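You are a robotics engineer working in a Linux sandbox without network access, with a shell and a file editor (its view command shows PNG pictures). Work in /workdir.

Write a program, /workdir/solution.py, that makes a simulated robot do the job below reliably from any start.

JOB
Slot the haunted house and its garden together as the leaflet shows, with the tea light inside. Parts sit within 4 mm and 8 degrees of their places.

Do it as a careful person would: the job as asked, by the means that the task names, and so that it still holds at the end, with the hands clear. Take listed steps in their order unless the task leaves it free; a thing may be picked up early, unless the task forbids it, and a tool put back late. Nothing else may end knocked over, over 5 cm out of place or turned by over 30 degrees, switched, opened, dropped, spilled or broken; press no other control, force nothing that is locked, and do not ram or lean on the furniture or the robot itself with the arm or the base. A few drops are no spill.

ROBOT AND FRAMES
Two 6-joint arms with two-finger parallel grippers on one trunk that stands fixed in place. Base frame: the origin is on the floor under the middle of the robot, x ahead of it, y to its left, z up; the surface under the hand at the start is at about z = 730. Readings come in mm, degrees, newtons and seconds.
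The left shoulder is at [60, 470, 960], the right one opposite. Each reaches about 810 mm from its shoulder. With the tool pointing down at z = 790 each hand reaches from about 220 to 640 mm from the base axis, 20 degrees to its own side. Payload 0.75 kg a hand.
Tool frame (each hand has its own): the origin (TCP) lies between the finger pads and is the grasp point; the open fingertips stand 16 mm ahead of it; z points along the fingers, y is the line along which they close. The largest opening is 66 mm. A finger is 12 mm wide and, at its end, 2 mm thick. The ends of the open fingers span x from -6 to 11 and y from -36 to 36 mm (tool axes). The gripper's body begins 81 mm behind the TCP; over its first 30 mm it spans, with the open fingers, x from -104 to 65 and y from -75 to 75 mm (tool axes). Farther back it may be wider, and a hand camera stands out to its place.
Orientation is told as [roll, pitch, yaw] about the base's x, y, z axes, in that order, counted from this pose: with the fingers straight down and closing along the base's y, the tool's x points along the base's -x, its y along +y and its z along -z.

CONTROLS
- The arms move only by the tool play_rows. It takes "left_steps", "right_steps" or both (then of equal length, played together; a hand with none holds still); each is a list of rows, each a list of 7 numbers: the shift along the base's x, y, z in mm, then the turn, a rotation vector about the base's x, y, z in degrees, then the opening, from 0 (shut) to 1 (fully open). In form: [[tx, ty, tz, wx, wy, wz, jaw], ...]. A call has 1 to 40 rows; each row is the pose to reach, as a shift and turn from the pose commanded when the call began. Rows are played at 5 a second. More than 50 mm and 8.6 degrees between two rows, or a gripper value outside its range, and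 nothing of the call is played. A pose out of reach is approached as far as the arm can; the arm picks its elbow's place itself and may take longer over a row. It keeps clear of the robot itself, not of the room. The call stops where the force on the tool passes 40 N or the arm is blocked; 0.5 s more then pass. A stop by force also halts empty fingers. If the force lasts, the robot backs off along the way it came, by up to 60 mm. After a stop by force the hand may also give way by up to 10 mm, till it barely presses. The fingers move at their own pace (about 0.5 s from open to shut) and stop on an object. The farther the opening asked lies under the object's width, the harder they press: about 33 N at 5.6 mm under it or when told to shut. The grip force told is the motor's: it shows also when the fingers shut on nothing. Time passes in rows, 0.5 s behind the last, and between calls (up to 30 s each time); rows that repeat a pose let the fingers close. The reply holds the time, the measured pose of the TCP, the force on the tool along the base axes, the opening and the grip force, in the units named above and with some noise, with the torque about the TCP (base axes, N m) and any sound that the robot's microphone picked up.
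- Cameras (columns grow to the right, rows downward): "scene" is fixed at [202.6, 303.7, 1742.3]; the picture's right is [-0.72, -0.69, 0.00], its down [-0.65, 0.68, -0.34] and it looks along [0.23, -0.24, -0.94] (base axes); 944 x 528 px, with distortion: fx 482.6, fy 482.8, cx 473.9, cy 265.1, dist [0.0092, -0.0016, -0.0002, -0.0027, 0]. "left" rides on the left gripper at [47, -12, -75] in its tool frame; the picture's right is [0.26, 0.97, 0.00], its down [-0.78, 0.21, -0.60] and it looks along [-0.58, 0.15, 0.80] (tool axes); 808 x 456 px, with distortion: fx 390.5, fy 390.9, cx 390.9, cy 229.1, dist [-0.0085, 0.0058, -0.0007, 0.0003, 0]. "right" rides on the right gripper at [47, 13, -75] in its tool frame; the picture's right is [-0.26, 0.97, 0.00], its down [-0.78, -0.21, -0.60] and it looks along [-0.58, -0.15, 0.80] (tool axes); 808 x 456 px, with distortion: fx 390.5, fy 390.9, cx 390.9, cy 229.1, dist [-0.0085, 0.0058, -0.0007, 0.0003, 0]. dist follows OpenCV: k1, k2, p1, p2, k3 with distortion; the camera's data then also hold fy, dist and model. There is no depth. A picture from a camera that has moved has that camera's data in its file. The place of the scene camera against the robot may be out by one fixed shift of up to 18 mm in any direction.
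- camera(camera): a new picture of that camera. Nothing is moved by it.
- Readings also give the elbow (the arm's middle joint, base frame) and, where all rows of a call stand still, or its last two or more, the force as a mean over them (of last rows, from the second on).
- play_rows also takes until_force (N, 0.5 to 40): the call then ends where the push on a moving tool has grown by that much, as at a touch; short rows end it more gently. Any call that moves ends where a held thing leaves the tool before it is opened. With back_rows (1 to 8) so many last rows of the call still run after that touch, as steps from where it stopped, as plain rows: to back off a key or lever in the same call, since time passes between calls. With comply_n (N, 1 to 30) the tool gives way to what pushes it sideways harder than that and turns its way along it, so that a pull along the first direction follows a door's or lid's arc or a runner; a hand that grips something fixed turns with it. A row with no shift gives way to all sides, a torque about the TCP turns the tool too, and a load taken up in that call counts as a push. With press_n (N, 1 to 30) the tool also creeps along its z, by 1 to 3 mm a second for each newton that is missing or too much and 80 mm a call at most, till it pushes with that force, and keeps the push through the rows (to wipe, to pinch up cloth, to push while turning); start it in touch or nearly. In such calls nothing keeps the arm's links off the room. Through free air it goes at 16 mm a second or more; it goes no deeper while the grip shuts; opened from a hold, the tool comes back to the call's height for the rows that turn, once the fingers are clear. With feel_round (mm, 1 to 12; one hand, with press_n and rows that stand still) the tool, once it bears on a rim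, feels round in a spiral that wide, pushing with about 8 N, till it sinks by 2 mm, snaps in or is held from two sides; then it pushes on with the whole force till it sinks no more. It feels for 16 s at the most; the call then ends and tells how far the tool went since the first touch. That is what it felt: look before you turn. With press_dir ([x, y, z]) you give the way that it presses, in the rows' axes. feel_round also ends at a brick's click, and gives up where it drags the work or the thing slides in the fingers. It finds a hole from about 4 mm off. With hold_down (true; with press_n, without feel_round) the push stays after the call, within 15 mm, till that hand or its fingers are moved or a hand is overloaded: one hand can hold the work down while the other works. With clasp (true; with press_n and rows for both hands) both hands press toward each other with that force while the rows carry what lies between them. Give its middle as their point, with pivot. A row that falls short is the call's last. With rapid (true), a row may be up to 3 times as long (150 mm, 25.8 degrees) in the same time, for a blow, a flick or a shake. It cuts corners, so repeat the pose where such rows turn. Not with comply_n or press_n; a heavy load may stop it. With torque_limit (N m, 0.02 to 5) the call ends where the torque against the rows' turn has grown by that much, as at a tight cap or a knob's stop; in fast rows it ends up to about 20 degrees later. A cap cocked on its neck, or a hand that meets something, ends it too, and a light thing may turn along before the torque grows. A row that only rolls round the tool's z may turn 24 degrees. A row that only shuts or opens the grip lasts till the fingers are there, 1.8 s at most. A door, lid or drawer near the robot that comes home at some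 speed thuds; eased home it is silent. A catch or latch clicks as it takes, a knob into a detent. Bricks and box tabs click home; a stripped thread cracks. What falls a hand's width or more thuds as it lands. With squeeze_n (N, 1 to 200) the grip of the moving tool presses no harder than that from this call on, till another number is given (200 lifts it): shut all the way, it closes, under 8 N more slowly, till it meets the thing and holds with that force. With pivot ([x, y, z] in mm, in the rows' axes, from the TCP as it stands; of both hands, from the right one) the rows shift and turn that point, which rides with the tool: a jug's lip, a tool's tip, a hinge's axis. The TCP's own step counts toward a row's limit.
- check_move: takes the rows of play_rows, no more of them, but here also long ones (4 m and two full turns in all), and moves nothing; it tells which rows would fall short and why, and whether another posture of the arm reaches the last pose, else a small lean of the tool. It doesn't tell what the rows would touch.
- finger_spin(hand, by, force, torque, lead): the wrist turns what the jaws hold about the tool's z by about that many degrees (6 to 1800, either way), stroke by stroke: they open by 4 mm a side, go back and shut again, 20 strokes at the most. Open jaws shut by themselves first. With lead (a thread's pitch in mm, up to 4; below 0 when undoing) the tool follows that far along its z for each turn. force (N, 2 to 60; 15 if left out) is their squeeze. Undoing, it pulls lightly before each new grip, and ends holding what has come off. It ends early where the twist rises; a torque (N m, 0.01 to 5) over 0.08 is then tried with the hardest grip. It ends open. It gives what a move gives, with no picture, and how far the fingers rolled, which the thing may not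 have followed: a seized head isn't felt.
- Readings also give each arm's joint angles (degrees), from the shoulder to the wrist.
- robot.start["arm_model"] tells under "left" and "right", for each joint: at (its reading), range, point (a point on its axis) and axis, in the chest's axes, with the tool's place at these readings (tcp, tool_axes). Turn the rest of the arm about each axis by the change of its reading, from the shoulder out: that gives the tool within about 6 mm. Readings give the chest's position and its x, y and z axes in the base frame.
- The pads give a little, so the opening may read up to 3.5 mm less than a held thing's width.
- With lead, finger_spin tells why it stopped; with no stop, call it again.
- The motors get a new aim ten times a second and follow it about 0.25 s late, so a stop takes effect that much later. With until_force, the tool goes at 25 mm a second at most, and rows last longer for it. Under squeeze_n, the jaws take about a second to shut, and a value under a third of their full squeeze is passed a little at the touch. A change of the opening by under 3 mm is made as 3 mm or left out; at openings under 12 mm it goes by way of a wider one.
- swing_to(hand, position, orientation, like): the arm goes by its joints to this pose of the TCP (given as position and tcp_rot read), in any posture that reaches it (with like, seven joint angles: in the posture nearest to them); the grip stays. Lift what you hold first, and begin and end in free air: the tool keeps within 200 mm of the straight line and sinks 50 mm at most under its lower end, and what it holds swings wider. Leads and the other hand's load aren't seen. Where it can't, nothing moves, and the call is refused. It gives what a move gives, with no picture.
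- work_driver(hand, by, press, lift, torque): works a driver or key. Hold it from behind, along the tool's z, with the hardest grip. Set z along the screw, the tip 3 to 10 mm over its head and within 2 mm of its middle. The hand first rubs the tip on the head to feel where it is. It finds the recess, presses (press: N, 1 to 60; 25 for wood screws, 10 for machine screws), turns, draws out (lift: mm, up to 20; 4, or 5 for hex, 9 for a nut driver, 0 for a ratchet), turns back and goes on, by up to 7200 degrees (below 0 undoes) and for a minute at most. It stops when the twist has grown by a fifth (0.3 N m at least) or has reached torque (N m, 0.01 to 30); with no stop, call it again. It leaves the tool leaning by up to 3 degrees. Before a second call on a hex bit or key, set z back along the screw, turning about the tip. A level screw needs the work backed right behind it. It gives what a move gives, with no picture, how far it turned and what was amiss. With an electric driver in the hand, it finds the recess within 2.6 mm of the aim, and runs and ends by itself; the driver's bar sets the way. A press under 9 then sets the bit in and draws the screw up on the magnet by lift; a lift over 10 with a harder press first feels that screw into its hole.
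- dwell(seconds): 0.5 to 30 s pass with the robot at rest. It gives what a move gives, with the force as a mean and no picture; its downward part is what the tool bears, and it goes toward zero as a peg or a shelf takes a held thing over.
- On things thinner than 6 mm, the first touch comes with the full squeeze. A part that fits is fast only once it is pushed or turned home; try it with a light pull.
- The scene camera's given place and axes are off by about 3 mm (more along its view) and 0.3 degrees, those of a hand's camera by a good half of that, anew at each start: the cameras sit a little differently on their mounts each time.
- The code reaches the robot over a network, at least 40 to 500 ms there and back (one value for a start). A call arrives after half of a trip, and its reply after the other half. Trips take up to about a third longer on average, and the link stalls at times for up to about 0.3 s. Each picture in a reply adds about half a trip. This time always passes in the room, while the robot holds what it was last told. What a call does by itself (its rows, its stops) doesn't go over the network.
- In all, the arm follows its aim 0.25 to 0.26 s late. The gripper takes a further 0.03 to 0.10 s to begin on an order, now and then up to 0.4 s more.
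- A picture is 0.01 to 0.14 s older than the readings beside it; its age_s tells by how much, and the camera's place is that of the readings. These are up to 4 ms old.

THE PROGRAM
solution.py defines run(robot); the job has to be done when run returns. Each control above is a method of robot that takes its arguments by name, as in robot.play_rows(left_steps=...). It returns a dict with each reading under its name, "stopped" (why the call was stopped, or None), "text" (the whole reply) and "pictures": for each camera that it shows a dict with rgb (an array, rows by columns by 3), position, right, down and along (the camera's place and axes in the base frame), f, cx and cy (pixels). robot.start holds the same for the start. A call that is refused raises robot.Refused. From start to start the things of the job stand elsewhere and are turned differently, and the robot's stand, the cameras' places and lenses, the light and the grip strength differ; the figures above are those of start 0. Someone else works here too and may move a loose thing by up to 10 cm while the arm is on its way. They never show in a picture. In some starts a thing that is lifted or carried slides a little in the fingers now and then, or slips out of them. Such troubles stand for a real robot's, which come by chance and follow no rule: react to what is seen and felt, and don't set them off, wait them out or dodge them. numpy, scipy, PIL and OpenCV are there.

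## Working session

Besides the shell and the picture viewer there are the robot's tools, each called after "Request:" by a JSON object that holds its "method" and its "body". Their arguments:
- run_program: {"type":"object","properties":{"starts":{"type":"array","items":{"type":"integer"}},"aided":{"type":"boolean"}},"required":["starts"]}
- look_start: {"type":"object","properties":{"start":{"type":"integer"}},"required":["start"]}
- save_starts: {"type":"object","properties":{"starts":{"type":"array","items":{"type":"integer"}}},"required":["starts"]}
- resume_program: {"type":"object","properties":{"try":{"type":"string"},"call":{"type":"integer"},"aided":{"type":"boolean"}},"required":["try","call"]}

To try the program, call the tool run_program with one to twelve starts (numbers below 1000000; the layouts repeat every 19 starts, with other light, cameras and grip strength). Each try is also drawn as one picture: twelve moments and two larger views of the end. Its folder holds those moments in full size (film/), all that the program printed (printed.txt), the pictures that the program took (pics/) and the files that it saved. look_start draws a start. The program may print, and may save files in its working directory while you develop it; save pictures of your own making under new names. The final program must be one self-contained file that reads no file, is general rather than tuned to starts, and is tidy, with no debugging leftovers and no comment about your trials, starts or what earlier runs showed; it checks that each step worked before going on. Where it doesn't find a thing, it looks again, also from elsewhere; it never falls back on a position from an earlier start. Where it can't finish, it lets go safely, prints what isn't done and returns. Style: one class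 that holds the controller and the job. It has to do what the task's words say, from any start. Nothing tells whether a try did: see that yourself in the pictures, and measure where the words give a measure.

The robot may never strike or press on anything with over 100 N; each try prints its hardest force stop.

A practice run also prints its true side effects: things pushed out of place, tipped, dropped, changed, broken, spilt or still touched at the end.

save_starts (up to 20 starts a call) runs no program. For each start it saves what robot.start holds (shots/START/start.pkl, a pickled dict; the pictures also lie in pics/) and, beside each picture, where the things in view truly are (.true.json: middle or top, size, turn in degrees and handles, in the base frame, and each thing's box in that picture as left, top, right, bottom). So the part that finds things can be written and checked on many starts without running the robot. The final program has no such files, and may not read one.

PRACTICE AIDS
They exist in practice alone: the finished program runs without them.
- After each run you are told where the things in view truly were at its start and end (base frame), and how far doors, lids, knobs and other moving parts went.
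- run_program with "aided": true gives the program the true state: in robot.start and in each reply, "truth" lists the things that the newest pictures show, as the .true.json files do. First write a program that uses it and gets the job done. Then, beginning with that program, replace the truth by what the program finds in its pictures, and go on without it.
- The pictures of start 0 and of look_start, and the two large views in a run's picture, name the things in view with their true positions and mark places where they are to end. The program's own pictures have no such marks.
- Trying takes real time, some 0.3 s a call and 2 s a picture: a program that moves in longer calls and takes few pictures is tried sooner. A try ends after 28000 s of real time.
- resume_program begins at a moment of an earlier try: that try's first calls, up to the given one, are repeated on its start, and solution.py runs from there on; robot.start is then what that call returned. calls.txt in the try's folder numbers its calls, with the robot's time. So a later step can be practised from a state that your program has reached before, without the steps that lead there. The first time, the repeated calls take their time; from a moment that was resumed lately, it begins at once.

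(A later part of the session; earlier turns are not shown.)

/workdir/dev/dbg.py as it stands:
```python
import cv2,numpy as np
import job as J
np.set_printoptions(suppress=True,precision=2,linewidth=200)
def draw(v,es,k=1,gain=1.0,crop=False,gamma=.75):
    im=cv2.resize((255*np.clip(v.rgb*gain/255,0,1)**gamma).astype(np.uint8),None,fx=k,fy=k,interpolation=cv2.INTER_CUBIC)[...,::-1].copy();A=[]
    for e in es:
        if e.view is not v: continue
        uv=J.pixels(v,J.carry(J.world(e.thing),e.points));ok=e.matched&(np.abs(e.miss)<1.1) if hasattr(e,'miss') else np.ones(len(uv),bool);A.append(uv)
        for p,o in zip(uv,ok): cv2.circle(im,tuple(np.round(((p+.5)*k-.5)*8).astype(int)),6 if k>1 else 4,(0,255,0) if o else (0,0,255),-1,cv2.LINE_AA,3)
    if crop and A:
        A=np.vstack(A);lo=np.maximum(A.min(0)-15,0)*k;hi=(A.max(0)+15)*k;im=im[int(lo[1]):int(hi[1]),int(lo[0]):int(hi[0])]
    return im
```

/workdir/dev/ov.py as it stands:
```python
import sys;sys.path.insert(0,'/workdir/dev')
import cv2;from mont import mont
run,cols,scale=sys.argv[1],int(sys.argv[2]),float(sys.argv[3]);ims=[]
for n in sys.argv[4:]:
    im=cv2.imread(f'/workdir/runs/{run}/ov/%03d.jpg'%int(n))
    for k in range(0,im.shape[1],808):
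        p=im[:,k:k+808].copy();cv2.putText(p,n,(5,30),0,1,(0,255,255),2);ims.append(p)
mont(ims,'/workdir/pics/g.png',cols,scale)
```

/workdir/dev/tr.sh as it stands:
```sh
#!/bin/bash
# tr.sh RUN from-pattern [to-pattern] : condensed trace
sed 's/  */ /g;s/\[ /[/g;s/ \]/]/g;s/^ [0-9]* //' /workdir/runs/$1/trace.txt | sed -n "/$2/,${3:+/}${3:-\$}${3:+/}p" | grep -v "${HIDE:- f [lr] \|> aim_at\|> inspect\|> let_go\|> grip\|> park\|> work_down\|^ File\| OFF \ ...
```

```bash
cd /workdir; python3 dev/ov.py 032_start96 3 0.6 106 108 115 117; grep -a " M1[1-8][0-9] " runs/032_start96/trace.txt | sed 's/  */ /g' | cut -c1-80 | sed -n '9,75p'
```

```text
 910 c351 M118 ok [108] 583/0.92 | black tree 260/0.92 [-0.2 0. 0.2 -0.4 -0. -0.
 922 c355 M119 ok [109] 341/0.85 | black tree 80/0.75 [-0.4 0.3 -0.4 0.5 0.1 -0.
 933 c359 M120 ok [110] 243/0.95 | rack 95/1.00 [-0.2 0. 0.4 -0.2 -0.1 0.1]
 945 c364 M121 ok [111, 112] 1110/0.86 | black tree 71/0.80 166/0.86 [-1.1 -0.2 
 955 c369 M122 ok [113, 114] 1057/0.87 | black tree 73/0.95 151/0.88 [-0.1 -0.1 
 963 c373 M123 ok [115] 798/0.83 | black tree 200/0.91 [ 0.3 0.8 -1. 0.5 -0.6 -0
 968 c376 M124 ok [116] 396/0.89 | brown tree 215/0.90 [ 1.2 -0.2 0.2 0.8 0.2 -0
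 979 c380 M125 ok [117] 279/0.81 | brown tree 125/0.76 [0. 1. 0.9 0.5 0.2 0.4] |
 990 c384 M126 ok [118] 164/0.87 | rack 59/1.00 [-0.6 -0.6 -0.2 -0. 0.2 -0.2]
 1007 c389 M127 ok [119, 120] 932/0.88 | brown tree 40/0.69 135/0.74 [ 0.6 -0.1 
 1042 c403 M128 ok [121, 122] 580/0.83 | brown tree 36/0.90 90/0.84 [-0.4 -0. 0.
 1051 c407 M129 ok [123] 511/0.85 | brown tree 166/0.84 [-0.2 -1.1 -1.4 -0.5 -0.
 1057 c410 M130 ok [124] 535/0.95 | gravestone 79/0.90 [-0.5 0.6 -1.6 1.3 -0. -0
 1065 c413 M131 ok [125] 150/0.91 | gravestone 45/0.76 [ 0.1 0.3 0.2 0.5 0.1 -0.
 1077 c417 M132 ok [126] 62/1.00 | rack 62/1.00 [-1.2 0.2 -0. -0.1 0. 0.2]
 1092 c422 M133 ok [127, 128] 1493/0.88 | gravestone 25/0.81 45/0.71 [-2.1 -0.7 
 1111 c429 M134 ok [129, 130] 1321/0.87 | gravestone 22/0.92 26/0.55 [ 0.7 0.1 1
 1124 c434 M135 ok [131, 132] 1295/0.87 | gravestone 23/0.88 29/0.62 [ 0.8 0.1 -
 1131 c438 M136 ok [133] 1190/0.87 | gravestone 44/0.62 [-1.2 0.4 -0.1 0.1 0.6 -
 1138 c441 M137 ok [134] 373/0.93 | gravestone 74/0.95 [-0.8 0.3 -0.4 1.1 -0.2 0
 1148 c445 M138 ok [135] 222/0.93 | gravestone 58/0.79 [ 0.5 0.7 -0. 0.2 0.2 -0.
 1159 c449 M139 ok [136] 154/0.98 | rack 71/1.00 [-1. 0.5 0.7 -0.2 -0. 0.2]
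 1165 c453 M140 ok [137, 138] 1283/0.85 | gravestone 12/0.57 36/0.62 [ 2.3 -0.3 
 1176 c458 M141 ok [139, 140] 1101/0.85 | gravestone 9/0.75 24/0.62 [ 0.2 -0.1 0
 1183 c462 M142 ok [141] 1085/0.87 | gravestone 59/0.91 [ 0.1 -0.4 -1.5 0.2 0.3 
 1188 c465 M143 ok [142] 487/0.95 | pumpkin 104/0.86 [ 0.9 -1.1 -0.6 -0. -0.4 -0
 1197 c468 M144 ok [143] 120/0.90 | pumpkin 60/0.82 [ 0.1 0.1 -0.6 -0.6 -0.2 0.2
 1209 c472 M145 ok [144] 44/1.00 | rack 44/1.00 [-0.2 0. 0.5 0.1 -0. 0. ]
 1220 c476 M146 ok [145] 88/0.85 | pumpkin 88/0.85 [ 1. -2. 1.6 -0.1 0.2 0.8]
 1228 c479 M147 ok [146] 64/0.79 | pumpkin 64/0.79 [-0.4 0.3 0.1 0.1 0. -0.4]
 1255 c489 M148 ok [147, 148] 1781/0.86 | pumpkin 41/0.79 101/0.87 [-0. 0.6 -1.7
 1265 c494 M149 ok [149, 150] 1605/0.86 | pumpkin 20/0.71 87/0.89 [ 0. -0.1 -0.1
 1271 c498 M150 ok [151] 1300/0.88 | pumpkin 101/0.91 [-1. -2.3 0.2 -1.2 0. -0.3
 1277 c500 M151 ok [152] 234/0.98 | ghost 84/0.95 [-0.8 -0.6 -0.7 0.4 0.5 -0. ] 
 1288 c503 M152 ok [153] 143/0.93 | ghost 36/0.78 [ 0.1 0.5 0.9 -0.3 -0. 0.1] | 
 1299 c507 M153 ok [154] 71/1.00 | rack 71/1.00 [-0.3 -0.2 -0.3 -0. 0. 0.2]
 1323 c514 M154 ok [155, 156] 838/0.90 | ghost 32/0.70 73/0.94 [ 1.6 -0.4 -1.1 0
 1333 c519 M155 ok [157, 158] 821/0.87 | ghost 32/0.76 59/0.94 [-1.7 0.6 0.8 0.6
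 1343 c524 M156 ok [159, 160] 797/0.85 | ghost 27/0.64 55/0.89 [-0.4 -0.2 0.3 -0
 1356 c529 M157 ok [161, 162] 784/0.85 | ghost 33/0.80 55/0.90 [-1.7 0. 0.1 0. 2
 1370 c534 M158 ok [163, 164] 750/0.84 | ghost 31/0.76 56/0.92 [-2.3 -0.2 0.1 -0
 1383 c539 M159 ok [165, 166] 723/0.83 | ghost 32/0.74 61/0.92 [ 0. -0.1 0.1 -0.
 1430 c552 M160 ok [167, 168] 720/0.81 | ghost 34/0.79 61/0.90 [-0.3 0. -0.2 -0.
 1477 c565 M161 ok [169, 170] 708/0.79 | ghost 27/0.63 68/0.91 [ 0. 0. 0. 0. 0.1
 1489 c571 M162 ok [171] 68/0.85 | ghost 68/0.85 [-0.3 -2.3 2.1 0.3 0.9 -0.1]
 1492 c573 M163 ok [172] 879/0.73 | base 456/0.92 [ 1.5 1.7 0.8 0. -0.1 0.3]
 1503 c576 M164 ok [173] 65/0.83 | ghost 65/0.83 [-3.6 1.8 -2.2 -0.5 -1. -0.5]
 1517 c581 M165 ok [174] 24/0.69 | ghost 24/0.69 [ 1. 2. 0.5 0.1 -0. 0.1]
 1539 c591 M166 ok [175, 176] 1456/0.84 | ghost 26/0.81 89/0.94 [ 0.2 -0.5 -0.3 
 1549 c596 M167 ok [177, 178] 1182/0.82 | ghost 5/0.83 68/0.96 [ 0.1 -0.1 -0.2 0
 1556 c600 M168 ok [179] 881/0.78 | ghost 85/0.97 [ 0.2 2.1 -0.4 0.3 0.1 -0.1] |
 1563 c603 M169 ok [180] 407/0.94 | fence 134/0.96 [-0.7 -2.3 -0.8 -0.6 0. -0.1]
 1574 c607 M170 ok [181] 63/0.91 | fence 27/0.87 [ 0.5 1.1 0. 0.3 -0.1 0. ] | ra
 1585 c611 M171 ok [182] 42/0.98 | rack 42/0.98 [-0.8 0.1 0.1 0. 0.1 0. ]
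 1607 c617 M172 ok [183, 184] 1378/0.76 | fence 47/0.87 137/0.90 [-0.4 0.4 0.6 0
 1617 c622 M173 ok [185, 186] 1011/0.68 | fence 33/0.94 86/0.88 [-0. 0. 0.1 0. 0
 1624 c626 M174 ok [187] 1279/0.71 | fence 142/0.90 [ 0.3 -1.8 0.5 -5.4 0.1 -0.1
 1629 c629 M175 ok [188] 350/0.98 | fence 138/0.96 [ 0.5 0.3 -0.7 -0.3 0.1 0.1] 
 1641 c633 M176 ok [189] 87/0.92 | fence 37/0.82 [0.4 0. 0.3 0.2 0.1 0. ] | rack
 1653 c637 M177 ok [190] 22/1.00 | rack 22/1.00 [-0.6 0.1 0.1 0. 0. -0.2]
 1670 c642 M178 ok [191, 192] 1186/0.90 | fence 36/1.00 127/0.91 [-0.5 0.5 1. -0
 1680 c647 M179 ok [193, 194] 897/0.86 | fence 23/1.00 79/0.89 [ 0.1 0. 0.2 0.1 
 1688 c651 M180 ok [195] 1127/0.86 | fence 129/0.85 [-1.2 -0.2 0. -0.3 0.4 -0.1]
 1706 c658 M181 BAD [196, 197] 2394/0.69 | roof 48/0.39 80/0.27 [ 0. -0. 0. 0. 0
 1706 c658 M182 BAD [196, 197] 2408/0.69 | roof 47/0.38 77/0.26 [ 0. 0. 0. 0. 0.
 1706 c658 M183 BAD [196, 197] 2415/0.71 | roof 56/0.46 103/0.35 [ 0. -0. 0. 0. 
 1706 c658 M184 BAD [196, 197] 2396/0.67 | roof 42/0.33 48/0.18 [ 0. 0. 0. 0. 0.
```

View /workdir/pics/g.png

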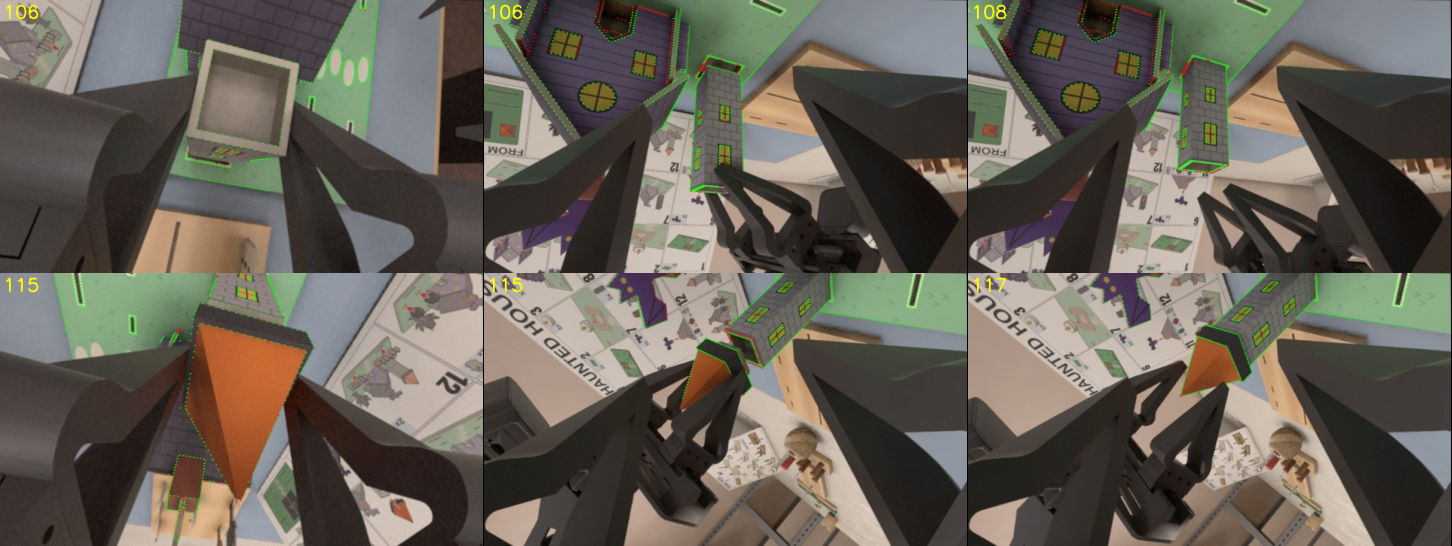

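```bash
cd /workdir; python3 dev/ov.py 032_start96 3 0.6 150 154 155 158 161 163;  W=200 HIDE='> aim_at\|> inspect\|> let_go\|> grip\|> park\|> work_down' dev/tr.sh 032_start96 "TASK 14" "M161" | head -120
```

```text
c498 TASK 14 ghost cpu 115
c498 > set_part ghost
c498 > keep_track ghost
c499 f r 19 miss [0.8 -0. 1.] [-0.03 -0.12 0. -0.03 -0.13 0.17] q [30 34 83 10 61 34] F [-0.1, -0.5, 1.1] w 66.1
c500 M151 ok [152] 234/0.98 | ghost 84/0.95 [-0.8 -0.6 -0.7 0.4 0.5 -0.] | rack 150/1.00 [0.3 -0.9 -0.5 0. -0. -0.]
c500 OFF ghost [-354.66 -102.32 0.17 0.33 0.46 -0.04]
c500 > advance ghost ghost
c500 PLAN ghost right straight 11.6 tcp [-2. 0. 54.] dir [0.71 0. -0.71]
c502 f r 27 miss [-0.6 -0.1 -1.7] [-0.09 0.27 0.04 0.32 0.16 -0.21] q [13 35 97 59 54 -115] F [-3.6, -1.8, 1.9] w 18.8
c503 M152 ok [153] 143/0.93 | ghost 36/0.78 [0.1 0.5 0.9 -0.3 -0. 0.1] | rack 107/1.00 [-0.5 0.5 1.1 -0. 0.4 0.2]
c504 f r 11 miss [-0.8 0.1 -0.6] [0.12 -0.05 0.1 -0.27 -0.15 0.34] q [17 39 95 61 50 -116] F [-3.5, -0.3, 1.1] w 18.8
c505 OFF ghost [-353.66 -101.7 0.8 -0.17 0.44 0.22]
c505 > lift right rack
c506 f r 30 miss [-0.4 0.1 -1.5] [0.03 0.24 -0.15 -0.18 0.15 -0.14] q [17 35 95 58 52 -112] F [-0.5, 0.0, -3.0] w 1.7
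c507 M153 ok [154] 71/1.00 | rack 71/1.00 [-0.3 -0.2 -0.3 -0. 0. 0.2]
c507 > seat right ghost
c507 OFF ghost [-354.43 -100.84 29.84 -0.34 0.4 0.42]
c508 f l 32 miss [-0.9 0.2 -0.2] [0.21 -0.19 0.22 -0.25 -0.06 0.1] q [26 -11 106 0 85 26] F [-0.1, -0.2, 2.0] w 18.8
c509 f r 32 miss [-0.5 -0.6 0.2] [-0.03 -0.08 0.06 0.05 0.28 -0.13] q [56 62 44 36 39 -56] F [-3.8, -7.3, 0.9] w 1.7
c512 f l 28 miss [-0.5 -0.4 -0.7] [0.09 -0.04 0.12 -0.04 -0.22 -0.11] q [3 39 102 74 75 99] F [-2.9, 0.3, 1.3] w 66.1
c514 M154 ok [155, 156] 838/0.90 | ghost 32/0.70 73/0.94 [1.6 -0.4 -1.1 0. -0.1 0.1] | base 45/0.96 374/0.97 [-1.3 -1. -0.9 0.3 -0.1 -0.4]
c514 grip right [-0.33 -0.38 1.81 -0.06 -0.14 -0.03]
c514 OFF ghost [-0.07 0.59 23.06 -2.31 -0.44 0.57]
c514 OFF ghost [-0.07 0.59 23.06 -2.31 -0.44 0.57]
c514 > peck right
c515 f r 20 miss [0.4 0.9 1.7] [0.02 0.07 -0.46 -0.28 0.22 0.23] q [57 63 45 36 37 -56] F [-3.7, -5.8, 1.9] w 1.7
c515 at [0.9 -0.6 -2.3 -0.1 -0.1 0.1] aim [0. 0. -4. 0. 0. 0.]
c516 f r 11 miss [2.2 1.2 9.1] [-0.24 -0.37 -0.71 0.37 0.73 0.31] q [56 65 41 38 40 -56] F [-7.4, -12.8, 9.7] w 2.0
c516 at [1.9 -1.9 6.1 0.3 -0.7 -0.1] aim [0. 0. -3. 0. 0. 0.]
c517 f r 2 miss [-0.2 0.3 0.2] [0.02 0.07 -0.19 -0.11 0.13 0.49] q [56 65 41 38 40 -55] F [4.2, 3.6, 0.1] w 1.7
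c519 M155 ok [157, 158] 821/0.87 | ghost 32/0.76 59/0.94 [-1.7 0.6 0.8 0.6 1.2 0.3] | base 84/0.93 348/0.93 [0.2 0.7 0.8 -0.2 -0.1 0.3]
c519 grip right [-0.35 -0.32 0.73 -0.71 1.06 0.22]
c519 OFF ghost [0.3 -0.23 6.94 0.85 0.17 -0.48]
c519 OFF ghost [0.3 -0.23 6.94 0.85 0.17 -0.48]
c519 OFF ghost [0.3 -0.23 6.94 0.85 0.17 -0.48]
c519 OFF ghost [0.3 -0.23 6.94 0.85 0.17 -0.48]
c519 > peck right
c520 f r 20 miss [0.2 0.6 1.6] [-0.01 -0.05 -0.11 0.18 0.02 -0.18] q [56 62 46 38 35 -59] F [-6.3, -10.4, 4.8] w 1.7
c520 at [0.8 -0.3 -2.4 -0.1 -0.2 0.1] aim [0. 0. -4. 0. 0. 0.]
c521 f r 11 miss [1.2 1. 7.2] [-0.11 -0.42 -0.37 0.07 0.47 0.15] q [56 64 43 40 38 -58] F [-6.6, -10.0, 7.6] w 2.0
c521 at [1.4 -1.2 4.2 -0. -0.4 0.1] aim [0. 0. -3. 0. 0. 0.]
c522 f r 2 miss [-0.4 0.1 0.3] [0.04 0.06 -0.29 -0.42 0.34 0.43] q [56 65 43 39 39 -58] F [2.1, 3.0, -0.4] w 1.7
c524 M156 ok [159, 160] 797/0.85 | ghost 27/0.64 55/0.89 [-0.4 -0.2 0.3 -0.2 0.6 -0.1] | base 84/0.88 339/0.92 [0.1 0. 0.5 -0.1 -0.1 0.]
c524 grip right [-0.57 -0.36 0.61 -0.49 1.67 0.11]
c524 OFF ghost [0.09 -0.13 4.77 -0.36 0.09 -0.11]
c524 OFF ghost [0.09 -0.13 4.77 -0.36 0.09 -0.11]
c524 OFF ghost [0.09 -0.13 4.77 -0.36 0.09 -0.11]
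c524 OFF ghost [0.09 -0.13 4.77 -0.36 0.09 -0.11]
c524 > wiggle right ghost
c525 f r 37 miss [-1. 1.3 2.1] [0.09 0. -0.37 -0.09 0.3 0.04] q [56 64 43 41 38 -59] F [5.5, 7.9, -2.5] w 1.7
c525 at [1.4 1. 2.9 -0.1 -0.1 0.3] aim [-0. -0. 0.8 0. 0. 0.]
c526 f r 11 miss [-0.7 1.6 5.5] [0.05 -0.29 -0.35 0.06 0.45 -0.19] q [56 65 43 41 38 -60] F [-5.1, -8.1, 5.9] w 1.7
c526 at [1.9 0.6 2.5 -0.2 -0.3 0.4] aim [0. 0. -3. 0. 0. 0.]
c527 f r 2 miss [-0.1 0.3 1.5] [0.02 -0. -0.35 -0.44 0.39 0.7] q [56 64 43 41 38 -59] F [0.3, 0.1, -0.8] w 1.7
c529 M157 ok [161, 162] 784/0.85 | ghost 33/0.80 55/0.90 [-1.7 0. 0.1 0. 2.2 0.] | base 86/0.93 342/0.93 [0.3 -0.9 0.1 0.1 -0. 0.3]
c529 grip right [-0.62 -0.34 0.65 -0.51 3.86 0.08]
c529 OFF ghost [0.27 -0.21 4.59 -0.11 1.77 -0.01]
c529 OFF ghost [0.27 -0.21 4.59 -0.11 1.77 -0.01]
c529 OFF ghost [0.27 -0.21 4.59 -0.11 1.77 -0.01]
c529 OFF ghost [0.27 -0.21 4.59 -0.11 1.77 -0.01]
c529 > wiggle right ghost
c530 f r 37 miss [-0.7 2.6 4.2] [0.23 -0.24 -0.1 0.05 -0.39 -0.6] q [55 63 47 46 35 -65] F [6.1, 10.3, -2.7] w 1.7
c530 at [3.1 -0. 4.8 -0.8 -0.5 0.3] aim [0. 0. 0.6 0. 0. 0.]
c531 f r 11 miss [-1. 2.9 6.9] [0.19 -0.41 -0.26 0.04 0.01 -0.47] q [55 63 47 47 35 -66] F [-5.6, -6.8, 7.2] w 1.7
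c531 at [3.5 0.3 4. -0.7 -0.6 0.5] aim [0. 0. -3. 0. 0. 0.]
c532 f r 2 miss [-0. 0.1 0.] [-0.02 0.05 -0.08 0.09 0.07 -0.46] q [55 63 47 47 35 -66] F [3.0, 4.3, -0.1] w 1.7
c534 M158 ok [163, 164] 750/0.84 | ghost 31/0.76 56/0.92 [-2.3 -0.2 0.1 -0.2 3.2 -0.1] | base 70/0.84 327/0.92 [0.1 0.2 -0.4 0. 0.1 -0.1]
c534 grip right [-0.74 -0.4 0.92 -0.27 7.03 -0.02]
c534 OFF ghost [0.41 0.42 4.92 -1.36 2.44 0.6]
c534 OFF ghost [0.41 0.42 4.92 -1.36 2.44 0.6]
c534 OFF ghost [0.41 0.42 4.92 -1.36 2.44 0.6]
c534 OFF ghost [0.41 0.42 4.92 -1.36 2.44 0.6]
c534 > wiggle right ghost
c535 f r 37 miss [-5.5 5.1 7.2] [0.65 -0.6 0.06 0.1 -0.27 -0.51] q [55 62 50 55 33 -74] F [5.1, 8.5, -1.5] w 1.7
c535 at [5.6 4.9 8.2 -0.8 -0.6 0.7] aim [0. -0. 0.9 0. 0. 0.]
c536 f r 11 miss [-4.5 6.5 10.7] [0.6 -0.59 -0.43 0.24 -0.06 -0.47] q [55 62 50 56 33 -74] F [-3.7, -2.5, 6.8] w 1.7
c536 at [7.4 3.9 8. -0.8 -1. 0.7] aim [0. 0. -2.8 0. 0. 0.]
c537 f r 2 miss [0. 0.2 0.2] [0.02 -0. -0.03 -0.04 -0.04 -0.06] q [55 62 50 56 33 -74] F [-1.5, -1.0, -1.0] w 1.7
c539 M159 ok [165, 166] 723/0.83 | ghost 32/0.74 61/0.92 [0. -0.1 0.1 -0. 0.2 0.1] | base 56/0.93 334/0.94 [0.1 -0.2 -0.1 0.1 0. -0.1]
c539 grip right [-0.95 -0.45 1.03 -0.3 7.25 -0.08]
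c539 OFF ghost [6.77 4.1 9.08 -1.04 -0.94 0.76]
c539 OFF ghost [6.77 4.1 9.08 -1.04 -0.94 0.76]
c539 OFF ghost [6.77 4.1 9.08 -1.04 -0.94 0.76]
c539 OFF ghost [6.77 4.1 9.08 -1.04 -0.94 0.76]
c539 > peck right
c540 f r 20 miss [-3.5 4.4 7.9] [0.45 -0.54 -0.14 0.16 -0.11 -0.82] q [56 60 53 56 30 -77] F [-3.4, -3.1, 5.9] w 1.7
c540 at [5. 2.3 4.1 -1. -0.7 0.8] aim [0. 0. -4. 0. 0. 0.]
c541 f r 16 miss [-4.3 3.8 6.5] [0.49 -0.54 -0.01 -0.15 -0.02 -0.19] q [56 61 53 56 30 -77] F [-3.8, -5.6, 5.9] w 1.7
c541 at [4.2 3.5 -0.5 -0.6 -0.4 0.6] aim [-0. 0. -7.2 0. 0. 0.]
c542 f r 20 miss [-3.1 5.5 10.1] [0.42 -0.55 -0.34 0.68 -0.03 -1.45] q [55 60 55 58 30 -79] F [-3.1, -1.0, 6.5] w 1.7
c542 at [2.4 0.5 6.3 -1.2 -1.1 0.9] aim [-4. -1.2 -4. 0. 0. 0.]
c543 f r 16 miss [-7.9 6.2 6.9] [0.83 -0.55 0.06 0.43 -0.18 -1.72] q [56 60 55 58 30 -80] F [-4.7, -3.3, 5.8] w 1.7
c543 at [2.8 5.3 0.1 -1.4 -0.7 1.5] aim [-4. -1.2 -7.2 0. 0. 0.]
c544 f r 20 miss [-4.5 5.2 7.5] [0.54 -0.44 -0.26 0.26 -0.05 -0.79] q [56 59 56 58 30 -79] F [-3.6, -3.4, 5.9] w 1.7
c544 at [0.8 4.3 3.8 -0.9 -0.7 0.8] aim [-5. 0.9 -4. 0. 0. 0.]
c545 f r 16 miss [-7.2 6.2 6.7] [0.75 -0.38 -0.29 0.12 0.09 -1.13] q [56 60 55 58 30 -80] F [-4.3, -4.1, 5.5] w 1.7
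c545 at [1.8 6.9 -0.1 -1.1 -0.6 1.4] aim [-5. 0.9 -7.2 0. 0. 0.]
c546 f r 20 miss [-5.4 6.1 7.4] [0.68 -0.37 -0.4 -0.09 -0.12 -0.12] q [55 60 54 57 30 -78] F [-4.4, -4.1, 6.5] w 1.7
c546 at [1.7 0.7 3.7 -0.7 -0.7 0.7] aim [-5. -3.8 -4. 0. 0. 0.]
c547 f r 16 miss [-7.5 6.4 7.3] [0.82 -0.5 -0.1 0.27 -0.13 -1.6] q [56 60 54 58 30 -80] F [-4.8, -3.7, 6.0] w 1.7
c547 at [2.1 2.2 0.5 -1.5 -0.7 1.5] aim [-5. -3.8 -7.2 0. 0. 0.]
c548 f r 20 miss [-3.4 5. 7.6] [0.46 -0.36 -0.47 -0.04 0.05 -0.34] q [55 60 54 57 30 -78] F [-1.9, -1.5, 4.3] w 1.7
c548 at [0.6 -0.8 3.9 -0.7 -0.7 0.7] aim [-5. -3.3 -4. 0. 0. 0.]
c549 f r 16 miss [-6.3 6.4 7.4] [0.72 -0.34 -0.56 -0.38 0.16 -0.87] q [56 60 54 57 30 -79] F [-4.8, -3.2, 5.6] w 1.7
c549 at [1.9 1.6 0.6 -1.4 -0.5 1.5] aim [-5. -3.3 -7.2 0. 0. 0.]
c550 f r 2 miss [-0.8 -0. -0.4] [0.05 0.01 -0.03 -0.35 0.13 0.13] q [56 60 54 57 31 -79] F [-3.1, -2.4, -0.2] w 1.7
c552 M160 ok [167, 168] 720/0.81 | ghost 34/0.79 61/0.90 [-0.3 0. -0.2 -0.1 0.3 -0.1] | base 65/1.00 313/0.88 [0.3 0. -0.3 -0. 0.1 -0.]
c552 grip right [-0.75 -0.39 1.16 -0.2 7.53 -0.08]
c552 OFF ghost [1.22 3.55 9.52 -4.2 -0.17 1.5]
c552 OFF ghost [1.22 3.55 9.52 -4.2 -0.17 1.5]
c552 OFF ghost [1.22 3.55 9.52 -4.2 -0.17 1.5]
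c552 OFF ghost [1.22 3.55 9.52 -4.2 -0.17 1.5]
c552 > peck right
c553 f r 20 miss [-3. 3.8 5.5] [0.31 -0.22 -0.32 0.46 0.13 -0.71] q [56 60 54 58 30 -78] F [-3.6, -2.7, 5.4] w 1.7
c553 at [4.4 2.4 1.7 -0.4 -0.7 0.6] aim [0. 0. -4. 0. 0. 0.]
c554 f r 16 miss [-4.1 4.5 6.5] [0.49 -0.42 -0.12 0.3 -0.15 -0.9] q [56 61 54 58 30 -79] F [-4.8, -5.8, 5.7] w 1.7
c554 at [5.1 3.1 -0.5 -0.9 -0.6 0.8] aim [-0. 0. -7.2 0. 0. 0.]
c555 f r 20 miss [-3.1 4.8 8.3] [0.38 -0.4 -0.39 0.47 0.11 -1.09] q [55 60 54 58 31 -80] F [-4.3, -3.0, 6.3] w 1.7
c555 at [1.7 -1.6 4.5 -0.9 -0.9 0.9] aim [-3.9 -3.6 -4. 0. 0. 0.]
c556 f r 16 miss [-6.8 6.5 7.4] [0.72 -0.28 -0.7 -0.5 0.39 -0.89] q [55 60 54 58 31 -80] F [-4.8, -2.7, 5.9] w 1.7
```

View /workdir/pics/g.png

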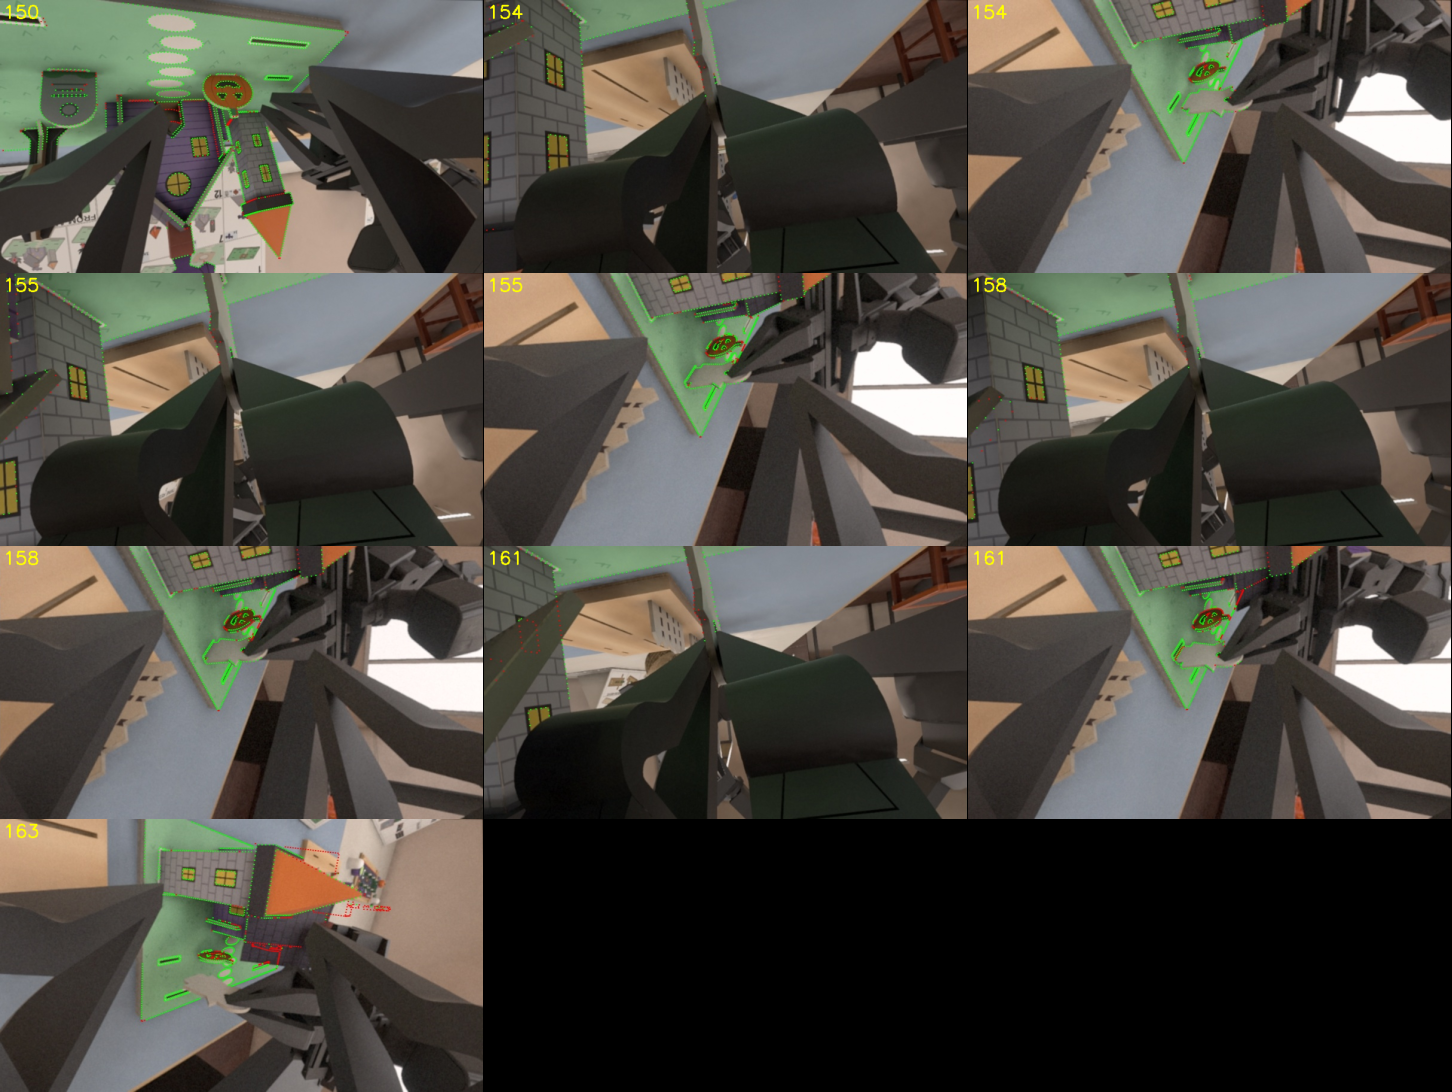

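```bash
cd /workdir; cat dev/off.py dev/planoff.py; ls runs/032_start101/snap runs/032_start106/snap runs/032_start105/snap | tr '\n' ' '
```

```text
import sys,pickle,glob,os; sys.path.insert(0,'/workdir/dev')
import hook,job as J,numpy as np,cv2
from job import *
from dbg import draw;from mont import mont
hook.LOG=sys.stdout
class NoRobot: start=None;Refused=Exception
def load(run,tag): return hook.restore(NoRobot,sorted(glob.glob(f'/workdir/runs/{run}/snap/{tag}_c*.pkl'))[0])
def view(run,n):
    d,T=pickle.load(open(f'/workdir/runs/{run}/view%03d.pkl'%n,'rb'));v=Record(**d);v.rgb=v.rgb.astype(np.float32);v.tones=tone(v.rgb);v.T=T;return v
import sys; sys.path.insert(0,'/workdir/dev')
from off import *
import json,time
def truth(s):
    out={}
    for f in glob.glob(f'/workdir/shots/{s}/pics/*.true.json'):
        T=json.load(open(f));T=T if isinstance(T,list) else T['things']
        for t in T: out[t['name'],tuple(t['centre'])]=t
    return list(out.values())
REL=[('door wall',615,280),('window wall',615,407),('side wall',550,280),('side wall',550,407),('fence',490,280),('fence',490,407),('black tree',615,-190),('brown tree',616,-305),('ghost',550,-190),('bat',550,-290),('gravestone',490,-170),('gravestone',490,-240),('pumpkin',490,-315)]
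KNOWN={(9,'cap'):(676,-308,-16),(12,'cap'):(667,-211,9),(16,'cap'):(680,-218,16),(17,'cap'):(706,-401,46),(18,'cap'):(695,-465,15),(15,'tower'):(669,-348,-29),(15,'cap'):(453,-441,-9),(9,'tower'):(364,-405,17),(12,'tower'):(313,-271,-41),(16,'tower'):(354,-322,48),(17,'tower'):(385,-371,-48),(5,'cap'):(333,-331,-10),(6,'cap'):(290,-450,20)}
def scene(s):
    class R: start=pickle.load(open(f'/workdir/shots/{s}/start.pkl','rb'));Refused=Exception
    b=HouseBuilder(R);T=truth(s);g={t['name']:t for t in T};b.mat=739;b.floor.local=shift(739*Z)
    ref=[n for n in('door wall','window wall','black tree') if n in g][0];r=[x for x in REL if x[0]==ref][0]
    B=shift((*g[ref]['centre'][:2],0))@turn(Z,g[ref]['yaw']+90)@shift((-r[1],-r[2],0))
    b.base.local=shift((*g['garden base']['centre'][:2],751))@turn(Z,g['garden base']['yaw']);b.things=[b.base,frame('leaflet',None,B@shift((660,44,739)),shape=leaflet())]
    racks=[frame('rack',None,B@shift((553,y,751)),shape=slab(82.5,120.5,WOOD,GRAIN),play=BOARD_PLAY) for y in(344,-256)];b.things+=racks
    for n,x,y in REL:
        p=b.new_thing(n);p.local=B@shift((x,y,741 if n in('side wall','brown tree') else 751))@turn(Z,90);attach(p,racks[y<0]);b.things.append(p)
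    for n,d in(('tea light',(316,29)),('roof',(354,316)),('tower',(364,-446)),('cap',(352,-341))):
        p=b.new_thing(n)
        if n in g:
            t=g[n];p.local=shift((*t['centre'][:2],t['foot_top_z'][0] if n!='roof' else 739))@turn(Z,t['yaw'])
            if t['tilt']>45: p.local=p.local@shift((-57,0,18))@turn(Y,90)
        else: p.local=B@shift((*d,749 if n=='cap' else 735))@turn(Z,s*20)
        if (s,n) in KNOWN: k=KNOWN[s,n];p.local=shift((k[0],k[1],749 if n=='cap' else 739))@turn(Z,k[2])
        b.things.append(p)
    for a in b.arms: b.locate(a,shift((330,-340*MIRROR[a.side],1040))@TOOL_DOWN)
    for t in b.things: t.home=t.local
    return b
if __name__=='__main__':
  hook.log=lambda *a:None
  for s in map(int,sys.argv[1:]):
    b=scene(s);out=[];t0=time.time();done=[]
    for task in LEAFLET:
        part=max([t for t in b.things if t.name==task.name and t not in done],key=lambda t:abs(world(t)[1,3]));done.append(part)
        if task.name=='window wall':
            t1=time.time();p=b.best_base_pose();p=b.base.local if p is None else p;out.append('[%s t%.0f]'%(np.r_[(p-b.base.local)[:2,3],step_of(inverse(b.base.local)@p)[5]].round().astype(int),time.time()-t1));b.base.local=p
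        o=b.plan(part,task)
        if o.cost>9:
            pk=min(h.costs.min() for h in b.starts(part))
            if pk>5:
                r=min((t for t in b.things if t.name=='rack'),key=lambda t:length(world(t)[:3,3]-world(part)[:3,3]));p=b.best_rack_pose(r,part,task,o.cost)
                if p is not None: out.append('{%.0f %s}'%(o.cost,np.r_[(p-r.local)[:2,3],step_of(inverse(r.local)@p)[5]].round().astype(int)));r.local=p;o=b.plan(part,task)
        if np.isfinite(o.cost): out.append('%s:%s%s%.0f'%(task.name[:3],o.start.arm.side[0],dict(straight='',handover='H',stopover='S')[o.way],o.cost))
        else:
            k=part.kind.styles[0];out.append('%s:XX(p%s,g%s)'%(task.name[:3],*[[int(np.isfinite(h.costs).sum()) for h in H.values()] for H in(b.holds(part,world(part),k),b.holds(part,b.goal_of(task),k,task))]))
        part.parent=b.named(task.on);part.local=task.place
    print(s,' '.join(out).replace(', ','/'),'t%.0f'%(time.time()-t0),flush=True)
runs/032_start101/snap: cal_c44.pkl chk_c625.pkl end_c658.pkl np1_c179.pkl np2_c179.pkl np3_c236.pkl np4_c602.pkl np5_c602.pkl np6_c602.pkl r03_c179.pkl r05_c639.pkl r05_c646.pkl r05_c652.pkl r05_c658.pkl r16_c602.pkl t00_c62.pkl t01_c108.pkl t02_c132.pkl t03_c157.pkl t04_c213.pkl t05_c257.pkl t05_c637.pkl t06_c304.pkl t07_c330.pkl t08_c355.pkl t09_c380.pkl t10_c406.pkl t11_c444.pkl t12_c470.pkl t13_c495.pkl t14_c520.pkl t15_c544.pkl t16_c576.pkl  runs/032_start105/snap: cal_c48.pkl end_c231.pkl r04_c213.pkl r04_c219.pkl r04_c225.pkl r04_c231.pkl t00_c69.pkl t01_c111.pkl t02_c153.pkl t03_c179.pkl t04_c210.pkl  runs/032_start106/snap: cal_c44.pkl chk_c682.pkl chk_c727.pkl end_c738.pkl r04_c246.pkl r05_c303.pkl r05_c310.pkl seek_c258.pkl t00_c65.pkl t01_c107.pkl t02_c166.pkl t03_c191.pkl t04_c232.pkl t05_c301.pkl t06_c359.pkl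 t06_c699.pkl t07_c384.pkl t08_c410.pkl t09_c436.pkl t10_c480.pkl t11_c516.pkl t12_c542.pkl t13_c568.pkl t14_c592.pkl t15_c618.pkl t16_c642.pkl 
```

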